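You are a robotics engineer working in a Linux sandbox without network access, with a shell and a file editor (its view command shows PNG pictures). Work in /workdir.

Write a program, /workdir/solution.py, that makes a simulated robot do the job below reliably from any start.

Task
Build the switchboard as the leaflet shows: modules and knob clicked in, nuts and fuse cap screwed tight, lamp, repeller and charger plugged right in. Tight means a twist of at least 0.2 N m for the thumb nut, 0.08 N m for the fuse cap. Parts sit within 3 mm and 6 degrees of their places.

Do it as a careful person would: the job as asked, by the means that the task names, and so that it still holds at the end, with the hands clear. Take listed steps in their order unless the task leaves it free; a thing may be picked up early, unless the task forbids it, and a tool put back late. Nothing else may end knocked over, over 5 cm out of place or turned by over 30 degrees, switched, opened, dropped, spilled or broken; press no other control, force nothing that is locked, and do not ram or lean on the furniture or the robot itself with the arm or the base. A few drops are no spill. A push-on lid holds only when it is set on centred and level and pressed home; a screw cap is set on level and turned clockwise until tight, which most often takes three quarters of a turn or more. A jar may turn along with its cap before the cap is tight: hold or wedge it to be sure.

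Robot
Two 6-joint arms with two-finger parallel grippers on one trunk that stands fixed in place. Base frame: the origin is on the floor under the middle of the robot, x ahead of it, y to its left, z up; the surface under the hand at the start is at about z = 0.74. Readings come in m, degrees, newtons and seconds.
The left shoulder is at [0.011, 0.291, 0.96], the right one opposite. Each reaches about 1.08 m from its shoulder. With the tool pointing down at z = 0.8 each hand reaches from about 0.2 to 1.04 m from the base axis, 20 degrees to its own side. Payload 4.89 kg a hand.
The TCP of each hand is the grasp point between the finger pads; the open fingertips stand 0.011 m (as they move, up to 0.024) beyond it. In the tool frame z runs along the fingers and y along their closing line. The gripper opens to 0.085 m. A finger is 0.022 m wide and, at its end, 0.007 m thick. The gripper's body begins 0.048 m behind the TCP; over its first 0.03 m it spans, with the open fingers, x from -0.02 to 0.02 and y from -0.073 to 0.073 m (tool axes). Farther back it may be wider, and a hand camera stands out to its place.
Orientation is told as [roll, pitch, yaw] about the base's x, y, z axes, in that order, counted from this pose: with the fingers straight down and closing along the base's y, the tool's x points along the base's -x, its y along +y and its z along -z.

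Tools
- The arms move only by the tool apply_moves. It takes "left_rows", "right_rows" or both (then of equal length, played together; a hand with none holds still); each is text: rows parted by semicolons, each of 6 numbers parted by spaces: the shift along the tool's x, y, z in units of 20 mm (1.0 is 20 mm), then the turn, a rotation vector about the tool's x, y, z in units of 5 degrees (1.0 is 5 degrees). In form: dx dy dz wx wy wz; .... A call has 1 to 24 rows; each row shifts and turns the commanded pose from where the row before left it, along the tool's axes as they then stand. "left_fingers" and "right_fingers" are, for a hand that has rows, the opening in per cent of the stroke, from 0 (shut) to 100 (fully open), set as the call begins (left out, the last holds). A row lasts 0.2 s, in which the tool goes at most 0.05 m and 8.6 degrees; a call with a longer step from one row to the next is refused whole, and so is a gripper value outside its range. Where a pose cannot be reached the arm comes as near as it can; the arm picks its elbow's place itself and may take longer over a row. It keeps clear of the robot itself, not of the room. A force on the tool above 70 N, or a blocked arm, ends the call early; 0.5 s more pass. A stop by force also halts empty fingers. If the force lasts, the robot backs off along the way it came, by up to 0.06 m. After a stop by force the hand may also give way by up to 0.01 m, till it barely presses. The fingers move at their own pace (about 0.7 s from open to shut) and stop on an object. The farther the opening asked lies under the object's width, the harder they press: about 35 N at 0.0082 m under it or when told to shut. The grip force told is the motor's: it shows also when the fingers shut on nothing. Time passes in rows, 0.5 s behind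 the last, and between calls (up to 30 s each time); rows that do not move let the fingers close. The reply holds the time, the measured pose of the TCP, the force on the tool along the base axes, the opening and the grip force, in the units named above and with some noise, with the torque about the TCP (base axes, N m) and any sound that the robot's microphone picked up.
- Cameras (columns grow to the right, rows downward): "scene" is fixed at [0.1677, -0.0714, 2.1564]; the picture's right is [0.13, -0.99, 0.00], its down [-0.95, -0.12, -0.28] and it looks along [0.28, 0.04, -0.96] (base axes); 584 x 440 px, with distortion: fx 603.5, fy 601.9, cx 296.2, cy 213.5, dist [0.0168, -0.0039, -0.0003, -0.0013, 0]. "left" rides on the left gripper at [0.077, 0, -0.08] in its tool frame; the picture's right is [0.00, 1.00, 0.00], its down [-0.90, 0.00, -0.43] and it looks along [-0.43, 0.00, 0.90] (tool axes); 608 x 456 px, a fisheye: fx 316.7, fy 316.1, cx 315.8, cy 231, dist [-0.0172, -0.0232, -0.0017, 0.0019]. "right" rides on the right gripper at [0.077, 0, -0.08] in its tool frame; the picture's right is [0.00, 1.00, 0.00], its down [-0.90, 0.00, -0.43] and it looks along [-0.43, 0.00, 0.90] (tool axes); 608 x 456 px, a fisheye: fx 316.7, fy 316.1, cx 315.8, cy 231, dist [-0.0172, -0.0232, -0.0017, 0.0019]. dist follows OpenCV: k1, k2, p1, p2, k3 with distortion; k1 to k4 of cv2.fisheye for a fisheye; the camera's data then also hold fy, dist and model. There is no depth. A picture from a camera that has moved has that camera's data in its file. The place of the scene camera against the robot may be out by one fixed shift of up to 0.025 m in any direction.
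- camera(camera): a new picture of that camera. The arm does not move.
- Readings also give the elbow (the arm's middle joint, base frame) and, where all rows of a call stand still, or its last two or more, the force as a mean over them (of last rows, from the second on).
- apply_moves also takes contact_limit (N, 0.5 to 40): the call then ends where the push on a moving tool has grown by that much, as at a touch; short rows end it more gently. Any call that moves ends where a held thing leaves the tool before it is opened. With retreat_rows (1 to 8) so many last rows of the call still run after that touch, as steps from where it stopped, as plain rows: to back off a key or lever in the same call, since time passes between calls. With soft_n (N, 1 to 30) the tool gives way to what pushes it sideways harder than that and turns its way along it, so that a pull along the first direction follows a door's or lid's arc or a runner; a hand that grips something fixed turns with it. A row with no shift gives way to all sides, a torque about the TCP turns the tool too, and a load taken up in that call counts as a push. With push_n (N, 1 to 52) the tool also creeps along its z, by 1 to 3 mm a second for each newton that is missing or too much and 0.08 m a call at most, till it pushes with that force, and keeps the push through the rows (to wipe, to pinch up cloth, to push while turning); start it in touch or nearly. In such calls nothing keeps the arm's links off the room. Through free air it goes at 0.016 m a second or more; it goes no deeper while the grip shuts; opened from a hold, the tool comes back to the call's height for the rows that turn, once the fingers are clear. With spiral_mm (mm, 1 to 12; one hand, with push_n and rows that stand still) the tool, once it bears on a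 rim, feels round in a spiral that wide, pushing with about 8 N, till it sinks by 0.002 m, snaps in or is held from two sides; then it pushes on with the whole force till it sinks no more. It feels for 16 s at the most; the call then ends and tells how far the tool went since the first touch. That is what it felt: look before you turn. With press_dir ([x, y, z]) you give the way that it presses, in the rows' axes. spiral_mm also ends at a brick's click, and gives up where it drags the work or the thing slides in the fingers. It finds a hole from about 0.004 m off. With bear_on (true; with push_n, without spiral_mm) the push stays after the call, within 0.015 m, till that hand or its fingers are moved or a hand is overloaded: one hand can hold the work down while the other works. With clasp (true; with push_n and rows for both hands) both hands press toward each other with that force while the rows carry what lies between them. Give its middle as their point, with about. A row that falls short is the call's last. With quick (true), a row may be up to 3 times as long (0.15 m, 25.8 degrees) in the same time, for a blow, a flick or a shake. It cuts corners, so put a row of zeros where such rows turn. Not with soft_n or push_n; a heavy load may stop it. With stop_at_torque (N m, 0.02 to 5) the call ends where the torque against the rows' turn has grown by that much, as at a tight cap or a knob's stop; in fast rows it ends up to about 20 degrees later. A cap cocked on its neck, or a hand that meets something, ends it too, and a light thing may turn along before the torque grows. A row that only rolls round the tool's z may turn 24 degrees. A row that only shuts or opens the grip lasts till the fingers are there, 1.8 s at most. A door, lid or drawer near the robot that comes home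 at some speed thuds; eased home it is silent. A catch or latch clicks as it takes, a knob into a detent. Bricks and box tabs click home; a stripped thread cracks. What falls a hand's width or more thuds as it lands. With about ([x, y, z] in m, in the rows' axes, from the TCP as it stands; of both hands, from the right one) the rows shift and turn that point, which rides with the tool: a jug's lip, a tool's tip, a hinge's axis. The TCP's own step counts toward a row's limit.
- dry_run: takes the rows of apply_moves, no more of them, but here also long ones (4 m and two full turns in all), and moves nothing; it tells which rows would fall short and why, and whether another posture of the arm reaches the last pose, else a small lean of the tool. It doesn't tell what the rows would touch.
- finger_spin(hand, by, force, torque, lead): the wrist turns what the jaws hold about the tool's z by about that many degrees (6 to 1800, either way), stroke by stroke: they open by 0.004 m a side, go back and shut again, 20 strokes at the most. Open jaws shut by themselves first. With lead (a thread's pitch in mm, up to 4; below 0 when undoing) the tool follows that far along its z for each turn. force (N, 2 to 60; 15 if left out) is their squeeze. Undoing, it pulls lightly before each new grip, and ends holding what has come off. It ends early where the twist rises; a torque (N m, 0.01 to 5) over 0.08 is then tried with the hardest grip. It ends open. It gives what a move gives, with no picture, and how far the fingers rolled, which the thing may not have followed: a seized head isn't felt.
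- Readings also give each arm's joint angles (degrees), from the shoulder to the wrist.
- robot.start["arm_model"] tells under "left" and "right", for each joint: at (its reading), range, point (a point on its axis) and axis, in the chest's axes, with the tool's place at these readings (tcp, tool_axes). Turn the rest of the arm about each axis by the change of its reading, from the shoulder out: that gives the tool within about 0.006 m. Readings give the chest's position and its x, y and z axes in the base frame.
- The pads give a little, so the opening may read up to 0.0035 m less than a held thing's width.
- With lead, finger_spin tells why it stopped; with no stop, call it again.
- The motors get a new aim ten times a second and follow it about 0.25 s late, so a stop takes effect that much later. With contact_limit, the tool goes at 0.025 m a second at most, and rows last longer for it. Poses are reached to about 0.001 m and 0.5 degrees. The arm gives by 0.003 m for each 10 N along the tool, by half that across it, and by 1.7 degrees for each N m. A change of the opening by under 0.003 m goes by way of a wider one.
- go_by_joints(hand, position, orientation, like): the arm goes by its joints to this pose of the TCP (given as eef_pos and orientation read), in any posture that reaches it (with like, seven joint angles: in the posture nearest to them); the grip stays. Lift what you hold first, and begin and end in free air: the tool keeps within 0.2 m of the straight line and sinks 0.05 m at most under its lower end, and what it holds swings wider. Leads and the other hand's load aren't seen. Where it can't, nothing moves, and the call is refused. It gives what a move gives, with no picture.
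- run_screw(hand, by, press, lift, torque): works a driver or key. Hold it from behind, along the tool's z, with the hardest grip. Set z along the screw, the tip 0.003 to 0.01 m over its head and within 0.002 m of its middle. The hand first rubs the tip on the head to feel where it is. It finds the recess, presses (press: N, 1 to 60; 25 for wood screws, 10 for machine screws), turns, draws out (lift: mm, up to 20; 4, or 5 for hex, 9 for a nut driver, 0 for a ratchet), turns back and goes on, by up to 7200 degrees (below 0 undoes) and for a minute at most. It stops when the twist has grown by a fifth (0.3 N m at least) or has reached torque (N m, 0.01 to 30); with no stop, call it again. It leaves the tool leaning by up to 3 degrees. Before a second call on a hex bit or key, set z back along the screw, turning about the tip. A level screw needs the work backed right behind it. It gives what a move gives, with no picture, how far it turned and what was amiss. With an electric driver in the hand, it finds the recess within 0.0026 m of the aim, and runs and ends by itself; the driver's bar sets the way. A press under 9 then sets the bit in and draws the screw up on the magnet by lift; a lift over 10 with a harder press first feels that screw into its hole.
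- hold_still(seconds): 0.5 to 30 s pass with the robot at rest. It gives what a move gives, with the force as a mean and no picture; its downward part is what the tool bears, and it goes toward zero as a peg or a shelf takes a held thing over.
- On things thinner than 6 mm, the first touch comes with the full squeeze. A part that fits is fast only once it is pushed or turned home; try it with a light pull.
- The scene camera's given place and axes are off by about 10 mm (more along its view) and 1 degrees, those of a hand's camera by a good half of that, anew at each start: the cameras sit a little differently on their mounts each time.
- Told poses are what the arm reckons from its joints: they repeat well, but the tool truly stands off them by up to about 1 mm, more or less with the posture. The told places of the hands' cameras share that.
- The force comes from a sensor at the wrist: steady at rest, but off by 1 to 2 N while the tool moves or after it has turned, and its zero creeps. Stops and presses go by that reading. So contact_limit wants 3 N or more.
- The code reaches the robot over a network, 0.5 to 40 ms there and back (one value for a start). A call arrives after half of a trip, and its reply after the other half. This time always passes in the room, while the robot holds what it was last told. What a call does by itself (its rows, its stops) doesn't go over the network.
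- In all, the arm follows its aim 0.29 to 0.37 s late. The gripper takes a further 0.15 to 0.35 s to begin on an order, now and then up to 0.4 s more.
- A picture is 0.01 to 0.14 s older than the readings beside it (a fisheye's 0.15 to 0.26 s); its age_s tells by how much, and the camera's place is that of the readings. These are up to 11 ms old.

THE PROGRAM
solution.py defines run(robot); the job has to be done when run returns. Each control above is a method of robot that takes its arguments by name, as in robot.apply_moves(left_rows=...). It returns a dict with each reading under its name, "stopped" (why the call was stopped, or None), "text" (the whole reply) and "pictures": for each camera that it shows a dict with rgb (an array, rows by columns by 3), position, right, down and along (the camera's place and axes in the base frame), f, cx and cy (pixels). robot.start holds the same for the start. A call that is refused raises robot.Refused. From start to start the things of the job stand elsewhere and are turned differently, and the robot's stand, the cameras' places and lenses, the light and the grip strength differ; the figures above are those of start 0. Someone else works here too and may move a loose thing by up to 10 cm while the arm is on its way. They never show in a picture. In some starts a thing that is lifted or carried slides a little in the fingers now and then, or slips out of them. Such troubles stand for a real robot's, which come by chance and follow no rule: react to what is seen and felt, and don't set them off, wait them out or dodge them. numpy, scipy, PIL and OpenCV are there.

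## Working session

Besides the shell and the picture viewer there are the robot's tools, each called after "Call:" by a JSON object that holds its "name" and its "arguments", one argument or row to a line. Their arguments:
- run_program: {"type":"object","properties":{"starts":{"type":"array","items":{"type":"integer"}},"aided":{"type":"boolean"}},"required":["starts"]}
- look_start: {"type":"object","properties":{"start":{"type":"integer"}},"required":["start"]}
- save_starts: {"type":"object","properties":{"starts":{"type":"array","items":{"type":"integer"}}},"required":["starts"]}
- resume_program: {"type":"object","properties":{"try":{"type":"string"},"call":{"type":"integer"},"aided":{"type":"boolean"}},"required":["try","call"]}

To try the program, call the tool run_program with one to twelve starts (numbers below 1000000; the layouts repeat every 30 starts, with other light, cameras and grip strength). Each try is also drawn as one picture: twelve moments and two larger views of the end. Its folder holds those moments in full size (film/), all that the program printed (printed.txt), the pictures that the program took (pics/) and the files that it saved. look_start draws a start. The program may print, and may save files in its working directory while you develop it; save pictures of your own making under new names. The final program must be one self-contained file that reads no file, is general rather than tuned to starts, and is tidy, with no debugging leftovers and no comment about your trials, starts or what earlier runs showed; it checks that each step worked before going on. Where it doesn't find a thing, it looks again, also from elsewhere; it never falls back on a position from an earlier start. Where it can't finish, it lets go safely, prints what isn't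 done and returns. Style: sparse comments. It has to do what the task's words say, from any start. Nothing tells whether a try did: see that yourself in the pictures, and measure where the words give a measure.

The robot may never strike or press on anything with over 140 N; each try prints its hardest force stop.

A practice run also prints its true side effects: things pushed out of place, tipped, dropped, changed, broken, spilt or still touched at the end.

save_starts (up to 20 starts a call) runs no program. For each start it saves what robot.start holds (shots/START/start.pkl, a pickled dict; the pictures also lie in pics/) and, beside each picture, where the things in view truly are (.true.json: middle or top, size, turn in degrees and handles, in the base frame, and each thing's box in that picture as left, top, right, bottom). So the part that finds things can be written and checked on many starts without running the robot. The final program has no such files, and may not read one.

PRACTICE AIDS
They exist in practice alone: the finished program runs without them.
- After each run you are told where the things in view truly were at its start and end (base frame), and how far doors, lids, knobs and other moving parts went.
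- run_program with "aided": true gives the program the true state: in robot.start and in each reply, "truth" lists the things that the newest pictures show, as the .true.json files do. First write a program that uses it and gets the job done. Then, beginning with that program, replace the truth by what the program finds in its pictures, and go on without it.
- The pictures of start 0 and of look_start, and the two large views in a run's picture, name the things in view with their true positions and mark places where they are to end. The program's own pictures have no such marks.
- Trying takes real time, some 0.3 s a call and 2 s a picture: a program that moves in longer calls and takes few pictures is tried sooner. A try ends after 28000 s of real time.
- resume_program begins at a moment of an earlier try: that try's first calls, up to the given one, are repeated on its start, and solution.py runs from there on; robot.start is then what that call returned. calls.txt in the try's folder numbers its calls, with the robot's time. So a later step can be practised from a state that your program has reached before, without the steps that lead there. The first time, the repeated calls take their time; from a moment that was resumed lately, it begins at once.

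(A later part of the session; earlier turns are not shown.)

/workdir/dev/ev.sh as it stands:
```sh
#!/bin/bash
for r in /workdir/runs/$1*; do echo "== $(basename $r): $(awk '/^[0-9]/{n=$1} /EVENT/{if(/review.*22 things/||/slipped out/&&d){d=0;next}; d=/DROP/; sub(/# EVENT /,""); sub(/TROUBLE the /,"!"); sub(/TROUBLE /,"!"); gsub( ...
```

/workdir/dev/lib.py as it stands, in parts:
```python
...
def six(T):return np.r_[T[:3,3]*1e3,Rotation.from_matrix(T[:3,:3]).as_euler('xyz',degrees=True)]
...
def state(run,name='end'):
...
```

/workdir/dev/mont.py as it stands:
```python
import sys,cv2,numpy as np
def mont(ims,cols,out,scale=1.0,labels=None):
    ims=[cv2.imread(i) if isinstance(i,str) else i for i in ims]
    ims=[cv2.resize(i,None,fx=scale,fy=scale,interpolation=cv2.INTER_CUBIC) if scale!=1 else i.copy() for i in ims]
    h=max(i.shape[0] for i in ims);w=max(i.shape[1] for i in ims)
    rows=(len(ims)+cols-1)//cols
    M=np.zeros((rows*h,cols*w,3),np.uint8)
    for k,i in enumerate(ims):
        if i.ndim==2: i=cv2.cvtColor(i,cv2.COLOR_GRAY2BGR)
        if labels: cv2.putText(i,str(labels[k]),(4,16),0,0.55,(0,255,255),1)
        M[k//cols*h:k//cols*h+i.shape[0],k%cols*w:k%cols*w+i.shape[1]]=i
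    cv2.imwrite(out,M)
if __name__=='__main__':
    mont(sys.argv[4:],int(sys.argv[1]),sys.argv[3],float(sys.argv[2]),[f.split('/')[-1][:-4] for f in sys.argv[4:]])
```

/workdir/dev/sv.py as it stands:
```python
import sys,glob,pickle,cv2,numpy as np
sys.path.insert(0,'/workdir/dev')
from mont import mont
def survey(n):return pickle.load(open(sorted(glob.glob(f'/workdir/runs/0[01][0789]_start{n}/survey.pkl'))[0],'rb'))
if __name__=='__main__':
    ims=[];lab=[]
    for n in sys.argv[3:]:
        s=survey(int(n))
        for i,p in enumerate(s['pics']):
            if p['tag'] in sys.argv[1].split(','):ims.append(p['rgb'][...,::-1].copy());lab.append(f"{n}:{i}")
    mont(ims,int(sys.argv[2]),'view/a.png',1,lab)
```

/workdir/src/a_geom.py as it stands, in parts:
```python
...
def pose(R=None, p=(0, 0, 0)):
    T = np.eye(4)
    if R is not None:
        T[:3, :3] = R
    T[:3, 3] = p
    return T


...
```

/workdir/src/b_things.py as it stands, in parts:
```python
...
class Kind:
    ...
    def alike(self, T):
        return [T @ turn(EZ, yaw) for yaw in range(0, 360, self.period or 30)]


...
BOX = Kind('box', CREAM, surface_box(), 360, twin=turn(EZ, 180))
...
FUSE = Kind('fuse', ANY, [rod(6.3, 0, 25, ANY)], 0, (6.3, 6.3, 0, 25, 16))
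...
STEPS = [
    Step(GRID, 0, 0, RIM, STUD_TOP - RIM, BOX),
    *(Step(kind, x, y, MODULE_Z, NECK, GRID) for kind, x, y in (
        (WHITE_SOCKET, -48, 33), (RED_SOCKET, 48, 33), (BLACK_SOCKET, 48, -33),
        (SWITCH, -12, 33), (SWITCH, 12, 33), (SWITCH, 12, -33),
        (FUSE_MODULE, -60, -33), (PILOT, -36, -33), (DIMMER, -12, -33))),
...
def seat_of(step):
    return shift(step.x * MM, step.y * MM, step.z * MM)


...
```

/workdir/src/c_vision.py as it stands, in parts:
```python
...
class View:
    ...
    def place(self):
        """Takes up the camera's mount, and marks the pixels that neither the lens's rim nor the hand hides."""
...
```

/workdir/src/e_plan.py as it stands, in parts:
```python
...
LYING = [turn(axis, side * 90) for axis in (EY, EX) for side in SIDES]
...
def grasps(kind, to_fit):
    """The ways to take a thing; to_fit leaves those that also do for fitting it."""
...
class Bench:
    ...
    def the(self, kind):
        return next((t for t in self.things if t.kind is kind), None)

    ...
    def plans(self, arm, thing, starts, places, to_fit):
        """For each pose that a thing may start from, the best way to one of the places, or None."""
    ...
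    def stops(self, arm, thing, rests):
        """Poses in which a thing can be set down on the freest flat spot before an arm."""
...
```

Call:
{"name": "run_program", "arguments": {
  "starts": [100,95,112],
  "aided": true
}}

```text
start 100: the program ran to its end; ended at 1118 s after 361 calls; force stops 0; side effects: none; picture: runs/036_start100/film.png
truly, at the start (base frame, m): surface box middle [0.562, 0.025, 0.777], turned 8.0 degrees; module grid middle [0.574, 0.308, 0.755], turned 155.0 degrees; cover plate middle [0.821, 0.319, 0.772], turned -93.0 degrees; cartridge fuse middle [0.588, -0.399, 0.76], turned 118.0 degrees; socket module middle [0.788, -0.17, 0.764], turned -90.0 degrees; switch module middle [0.691, -0.133, 0.766], turned 79.0 degrees; switch module middle [0.703, -0.199, 0.766], turned -90.0 degrees; socket module middle [0.788, -0.245, 0.764], turned -90.0 degrees; fuse module middle [0.703, -0.243, 0.77], turned -90.0 degrees; pilot module middle [0.703, -0.287, 0.765], turned -90.0 degrees; dimmer module middle [0.703, -0.331, 0.771], turned -90.0 degrees; switch module middle [0.697, -0.394, 0.766], turned 75.0 degrees; socket module middle [0.788, -0.32, 0.764], turned -90.0 degrees; thumb nut middle [0.627, -0.192, 0.755], turned 58.0 degrees; thumb nut middle [0.477, -0.204, 0.747], turned -74.0 degrees; fuse cap middle [0.599, -0.34, 0.76], turned -105.0 degrees
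truly, at the end (base frame, m): surface box middle [0.561, 0.023, 0.777], turned 8.0 degrees; module grid middle [0.561, 0.022, 0.792], turned 8.0 degrees; cover plate middle [0.561, 0.022, 0.81], turned -172.0 degrees; cartridge fuse middle [0.507, -0.019, 0.823], turned 116.0 degrees; socket module middle [0.788, -0.17, 0.764], turned -90.0 degrees; switch module middle [0.691, -0.133, 0.766], turned 79.0 degrees; switch module middle [0.703, -0.199, 0.766], turned -90.0 degrees; socket module middle [0.788, -0.245, 0.764], turned -90.0 degrees; fuse module middle [0.507, -0.019, 0.8], turned -173.0 degrees; pilot module middle [0.703, -0.287, 0.765], turned -90.0 degrees; dimmer module middle [0.703, -0.331, 0.771], turned -90.0 degrees; switch module middle [0.697, -0.394, 0.766], turned 75.0 degrees; socket module middle [0.788, -0.32, 0.764], turned -90.0 degrees; thumb nut middle [0.472, 0.01, 0.812], turned 6.0 degrees; thumb nut middle [0.65, 0.036, 0.812], turned -114.0 degrees; fuse cap middle [0.507, -0.019, 0.827], turned -17.0 degrees
thumb nut y0 30 box 8 g21 0.06S/0:0 0.1S/1:1 0.15S/7:8 0.2-/15:14 0.25-/16:18 0.3-/16:21 0.35-/16:22 0.4-/16:23 0.5-/16:23 spin 0.4 :24 spin 0.6 :24
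thumb nut y0 -93 box 8 spin-:18 g21 0.06S/1:18 0.1S/1:18 0.15S/1:18 0.2S/1:18 0.25S/2:18 0.3S/2:18 0.35-/15:19 0.4-/16:20 0.5-/16:21 spin 0.4 :21 spin 0.6 :22
fuse cap y0 -9 box 8 spinS:4 g20 0.06S/1:5 0.1S/2:7 0.15S/1:8 0.2S/1:7 0.25S/2:8 0.3-/16:8 0.35-/16:8 0.4-/16:8 0.5-/16:8 spin 0.4 :8 spin 0.6 :8
Not fitted: white socket, red socket, black socket, switch, switch, switch, pilot light, dimmer, knob, charger, repeller, lamp
calls 361 pics 112 real 1516 cpu 43 4 events MB 411

start 95: the program ran to its end; ended at 1252 s after 440 calls; force stops 0; side effects: none; picture: runs/036_start95/film.png
truly, at the start (base frame, m): surface box middle [0.619, -0.017, 0.777], turned -100.0 degrees; module grid middle [0.481, 0.261, 0.752], turned -89.0 degrees; cover plate middle [0.737, 0.304, 0.772], turned -90.0 degrees; cartridge fuse middle [0.548, -0.489, 0.752], turned -170.0 degrees; socket module middle [0.746, -0.216, 0.764], turned -118.0 degrees; switch module middle [0.653, -0.205, 0.766], turned -90.0 degrees; switch module middle [0.653, -0.249, 0.766], turned -90.0 degrees; socket module middle [0.738, -0.295, 0.764], turned -90.0 degrees; fuse module middle [0.653, -0.293, 0.77], turned -90.0 degrees; pilot module middle [0.653, -0.337, 0.765], turned -90.0 degrees; dimmer module middle [0.653, -0.381, 0.771], turned -90.0 degrees; switch module middle [0.64, -0.475, 0.758], turned -113.0 degrees; socket module middle [0.738, -0.37, 0.764], turned -90.0 degrees; thumb nut middle [0.599, -0.197, 0.755], turned 121.0 degrees; thumb nut middle [0.526, -0.264, 0.751], turned -119.0 degrees; fuse cap middle [0.503, -0.389, 0.752], turned -96.0 degrees
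truly, at the end (base frame, m): surface box middle [0.611, -0.015, 0.777], turned -97.0 degrees; module grid middle [0.611, -0.015, 0.792], turned -97.0 degrees; cover plate middle [0.611, -0.015, 0.81], turned 83.0 degrees; socket module middle [0.746, -0.216, 0.764], turned -118.0 degrees; switch module middle [0.653, -0.205, 0.766], turned -90.0 degrees; socket module middle [0.738, -0.295, 0.764], turned -90.0 degrees; fuse module middle [0.585, 0.049, 0.8], turned 81.0 degrees; pilot module middle [0.653, -0.337, 0.765], turned -90.0 degrees; dimmer module middle [0.653, -0.381, 0.771], turned -90.0 degrees; switch module middle [0.64, -0.475, 0.758], turned -113.0 degrees; socket module middle [0.738, -0.37, 0.764], turned -90.0 degrees; thumb nut middle [0.6, -0.104, 0.812], turned -173.0 degrees; thumb nut middle [0.622, 0.075, 0.812], turned -144.0 degrees; fuse cap middle [0.585, 0.049, 0.827], turned -8.0 degrees; dimmer knob middle [0.755, -0.483, 0.748], turned -143.0 degrees; night lamp middle [0.816, -0.23, 0.783], turned -90.0 degrees
thumb nut y0 -107 box -97 g43 0.06S/0:0 0.1S/1:1 0.15S/6:6 0.2S/11:16 0.25S/3:18 0.3S/4:21 0.35S/5:25 0.4S/4:28 0.5S/6:33 spin 0.4 se to the torque asked for:37 spin 0.6 :37
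thumb nut y0 -139 box -97 spinS:25 g44 0.06S/1:25 0.1S/0:24 0.15S/0:24 0.2S/0:24 0.25S/1:24 0.3S/14:25 0.35S/1:25 0.4S/1:26 0.5S/7:31 spin 0.4 se to the torque asked for:34 spin 0.6 :35
fuse cap y0 2 box -97 spinS:6 g44 0.06S/0:7 0.1S/3:10 0.15S/0:10 0.2S/0:10 0.25S/1:10 0.3S/1:10 0.35S/1:10 0.4-/15:10 0.5-/16:11 spin 0.4 :10 spin 0.6 :10
Not fitted: white socket, red socket, black socket, switch, switch, switch, pilot light, dimmer, knob, charger, repeller, lamp
calls 440 pics 133 real 1646 cpu 51 13 events MB 420

start 112: the program ran to its end; ended at 1019 s after 337 calls; force stops 0; side effects: none; picture: runs/036_start112/film.png
truly, at the start (base frame, m): surface box middle [0.587, 0.034, 0.777], turned 18.0 degrees; module grid middle [0.522, 0.346, 0.754], turned 176.0 degrees; cover plate middle [0.775, 0.335, 0.772], turned -90.0 degrees; cartridge fuse middle [0.536, -0.368, 0.76], turned -8.0 degrees; socket module middle [0.724, -0.163, 0.764], turned -11.0 degrees; switch module middle [0.632, -0.144, 0.766], turned -50.0 degrees; switch module middle [0.653, -0.199, 0.766], turned -90.0 degrees; socket module middle [0.721, -0.241, 0.764], turned -136.0 degrees; fuse module middle [0.653, -0.243, 0.77], turned -90.0 degrees; pilot module middle [0.594, -0.298, 0.765], turned 134.0 degrees; dimmer module middle [0.637, -0.349, 0.771], turned 83.0 degrees; switch module middle [0.69, -0.453, 0.758], turned -2.0 degrees; socket module middle [0.738, -0.32, 0.764], turned -90.0 degrees; thumb nut middle [0.419, -0.134, 0.747], turned -150.0 degrees; thumb nut middle [0.509, -0.181, 0.747], turned -137.0 degrees; fuse cap middle [0.379, -0.266, 0.752], turned -113.0 degrees
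truly, at the end (base frame, m): surface box middle [0.585, 0.034, 0.777], turned 18.0 degrees; module grid middle [0.585, 0.033, 0.792], turned 18.0 degrees; cover plate middle [0.585, 0.034, 0.81], turned -162.0 degrees; socket module middle [0.724, -0.163, 0.764], turned -11.0 degrees; switch module middle [0.632, -0.144, 0.766], turned -50.0 degrees; switch module middle [0.653, -0.199, 0.766], turned -90.0 degrees; socket module middle [0.721, -0.241, 0.764], turned -136.0 degrees; fuse module middle [0.538, -0.017, 0.8], turned 16.0 degrees; pilot module middle [0.594, -0.298, 0.765], turned 134.0 degrees; dimmer module middle [0.637, -0.349, 0.771], turned 83.0 degrees; switch module middle [0.69, -0.453, 0.758], turned -2.0 degrees; socket module middle [0.738, -0.32, 0.764], turned -90.0 degrees; thumb nut middle [0.5, 0.005, 0.812], turned 154.0 degrees; thumb nut middle [0.671, 0.062, 0.812], turned -167.0 degrees; fuse cap middle [0.538, -0.016, 0.827], turned -145.0 degrees; dimmer knob middle [0.772, -0.409, 0.753], turned -31.0 degrees
thumb nut y0 174 box 18 g27 0.06S/0:1 0.1S/0:2 0.15S/0:3 0.2S/2:5 0.25S/4:9 0.3S/3:12 0.35S/5:17 0.4-/16:18 0.5-/16:19 spin 0.4 :20 spin 0.6 :20
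thumb nut y0 -140 box 18 spinS:23 g27 0.06S/0:23 0.1S/0:24 0.15S/0:24 0.2S/0:24 0.25S/0:24 0.3S/0:24 0.35S/1:24 0.4-/15:25 0.5-/16:26 spin 0.4 :27 spin 0.6 :27
fuse cap y0 -135 box 18 spinS:8 g26 0.06S/1:9 0.1S/2:10 0.15S/3:10 0.2S/3:11 0.25S/4:11 0.3-/16:11 0.35-/16:11 0.4-/16:11 0.5-/16:11 spin 0.4 :10 spin 0.6 :10
Not fitted: white socket, red socket, black socket, switch, switch, switch, pilot light, dimmer, knob, charger, repeller, lamp
calls 337 pics 103 real 1424 cpu 37 0 events MB 418
```

```bash
cd /workdir
dev/ev.sh 036 600; for f in runs/03[1-5]*/log.txt; do grep -m1 -o "w46.1 g[0-9.]*" $f; done | sed 's/.*g//' | sort -n | tr '\n' ' '
cat > dev/t19.py <<'E'
from lib import *
import lib
for run in ('035_start110','035_start88','035_start99'):
    j=state(run);b=j.bench;t=b.the(FUSE);arm=j.right
    places=FUSE.alike(b.the(BOX).pose@seat_of(STEPS[13]))
    t0=time.time();lying=b.stops(arm,t,LYING[:2])
    print(run,len(grasps(FUSE,True)))
    for T,p in zip(lying,b.plans(arm,t,lying,places,True)):
        if p:print(six(T).round(),'%.2f'%p.cost,six(p.grasp.pose).round(1),p.slack,p.leaving_slack,six(p.place@p.grasp.pose).round())
    print(time.time()-t0)
E
python dev/t19.py
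```

```text
== 036_start100: 195:!nut slipped out; 202:box -40 -137 -1 -1 2 -8 s91 l80; 
== 036_start112: 
== 036_start95: 50:!grid slipped out; 57:box None; 163:!nut slipped out; 170:box -12 14 65 92 -5 177 s64 l61; 182:detour nut; 208:!nut slipped out; 215:box None; 
21.0 26.5 26.9 29.0 33.6 35.1 35.9 35.9 36.6 39.3 42.5 035_start110 776
2.898054838180542
035_start88 776
2.8525991439819336
035_start99 776
3.0457584857940674
```

```bash
cd /workdir && wc -l src/*.py && ls dev bak
```

```text
  239 src/a_geom.py
  227 src/b_things.py
  279 src/c_vision.py
  326 src/cc_find.py
  169 src/d_arm.py
  252 src/e_plan.py
  186 src/f_look.py
  293 src/g_job.py
 1971 total
bak:
src026
src028
src029
src031
src033
src034

dev:
ba.py
base0.py
build.py
cal.pkl
cal.py
close0.pkl
col.npy
col.py
collect.py
common.py
crops.py
d_arm_fraction.txt
dimfit.py
dims.py
dry.py
e0.py
e1.py
e10.py
e2.py
e3.py
e4.py
e5.py
e6.py
e7.py
e8.py
e9.py
ed.py
ends.py
ev.sh
falls.py
fit1.py
fit2.py
found.pkl
fuse.pkl
hand.pkl
hand.py
harness.py
he0.pkl
he1.pkl
he2.pkl
holds.py
holds2.py
ins.py
lg.sh
lib.py
lm.sh
mont.py
pv.py
raw.py
sounds.py
sv.py
t1.py
t10.py
t11.py
t12.py
t13.py
t14.py
t15.py
t16.py
t17.py
t18.py
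t19.py
t2.py
t3.py
t4.py
t5.py
t6.py
t7.py
t8.py
t9.py
tfall.py
tfind.py
tsurvey.py
vis0.py
```

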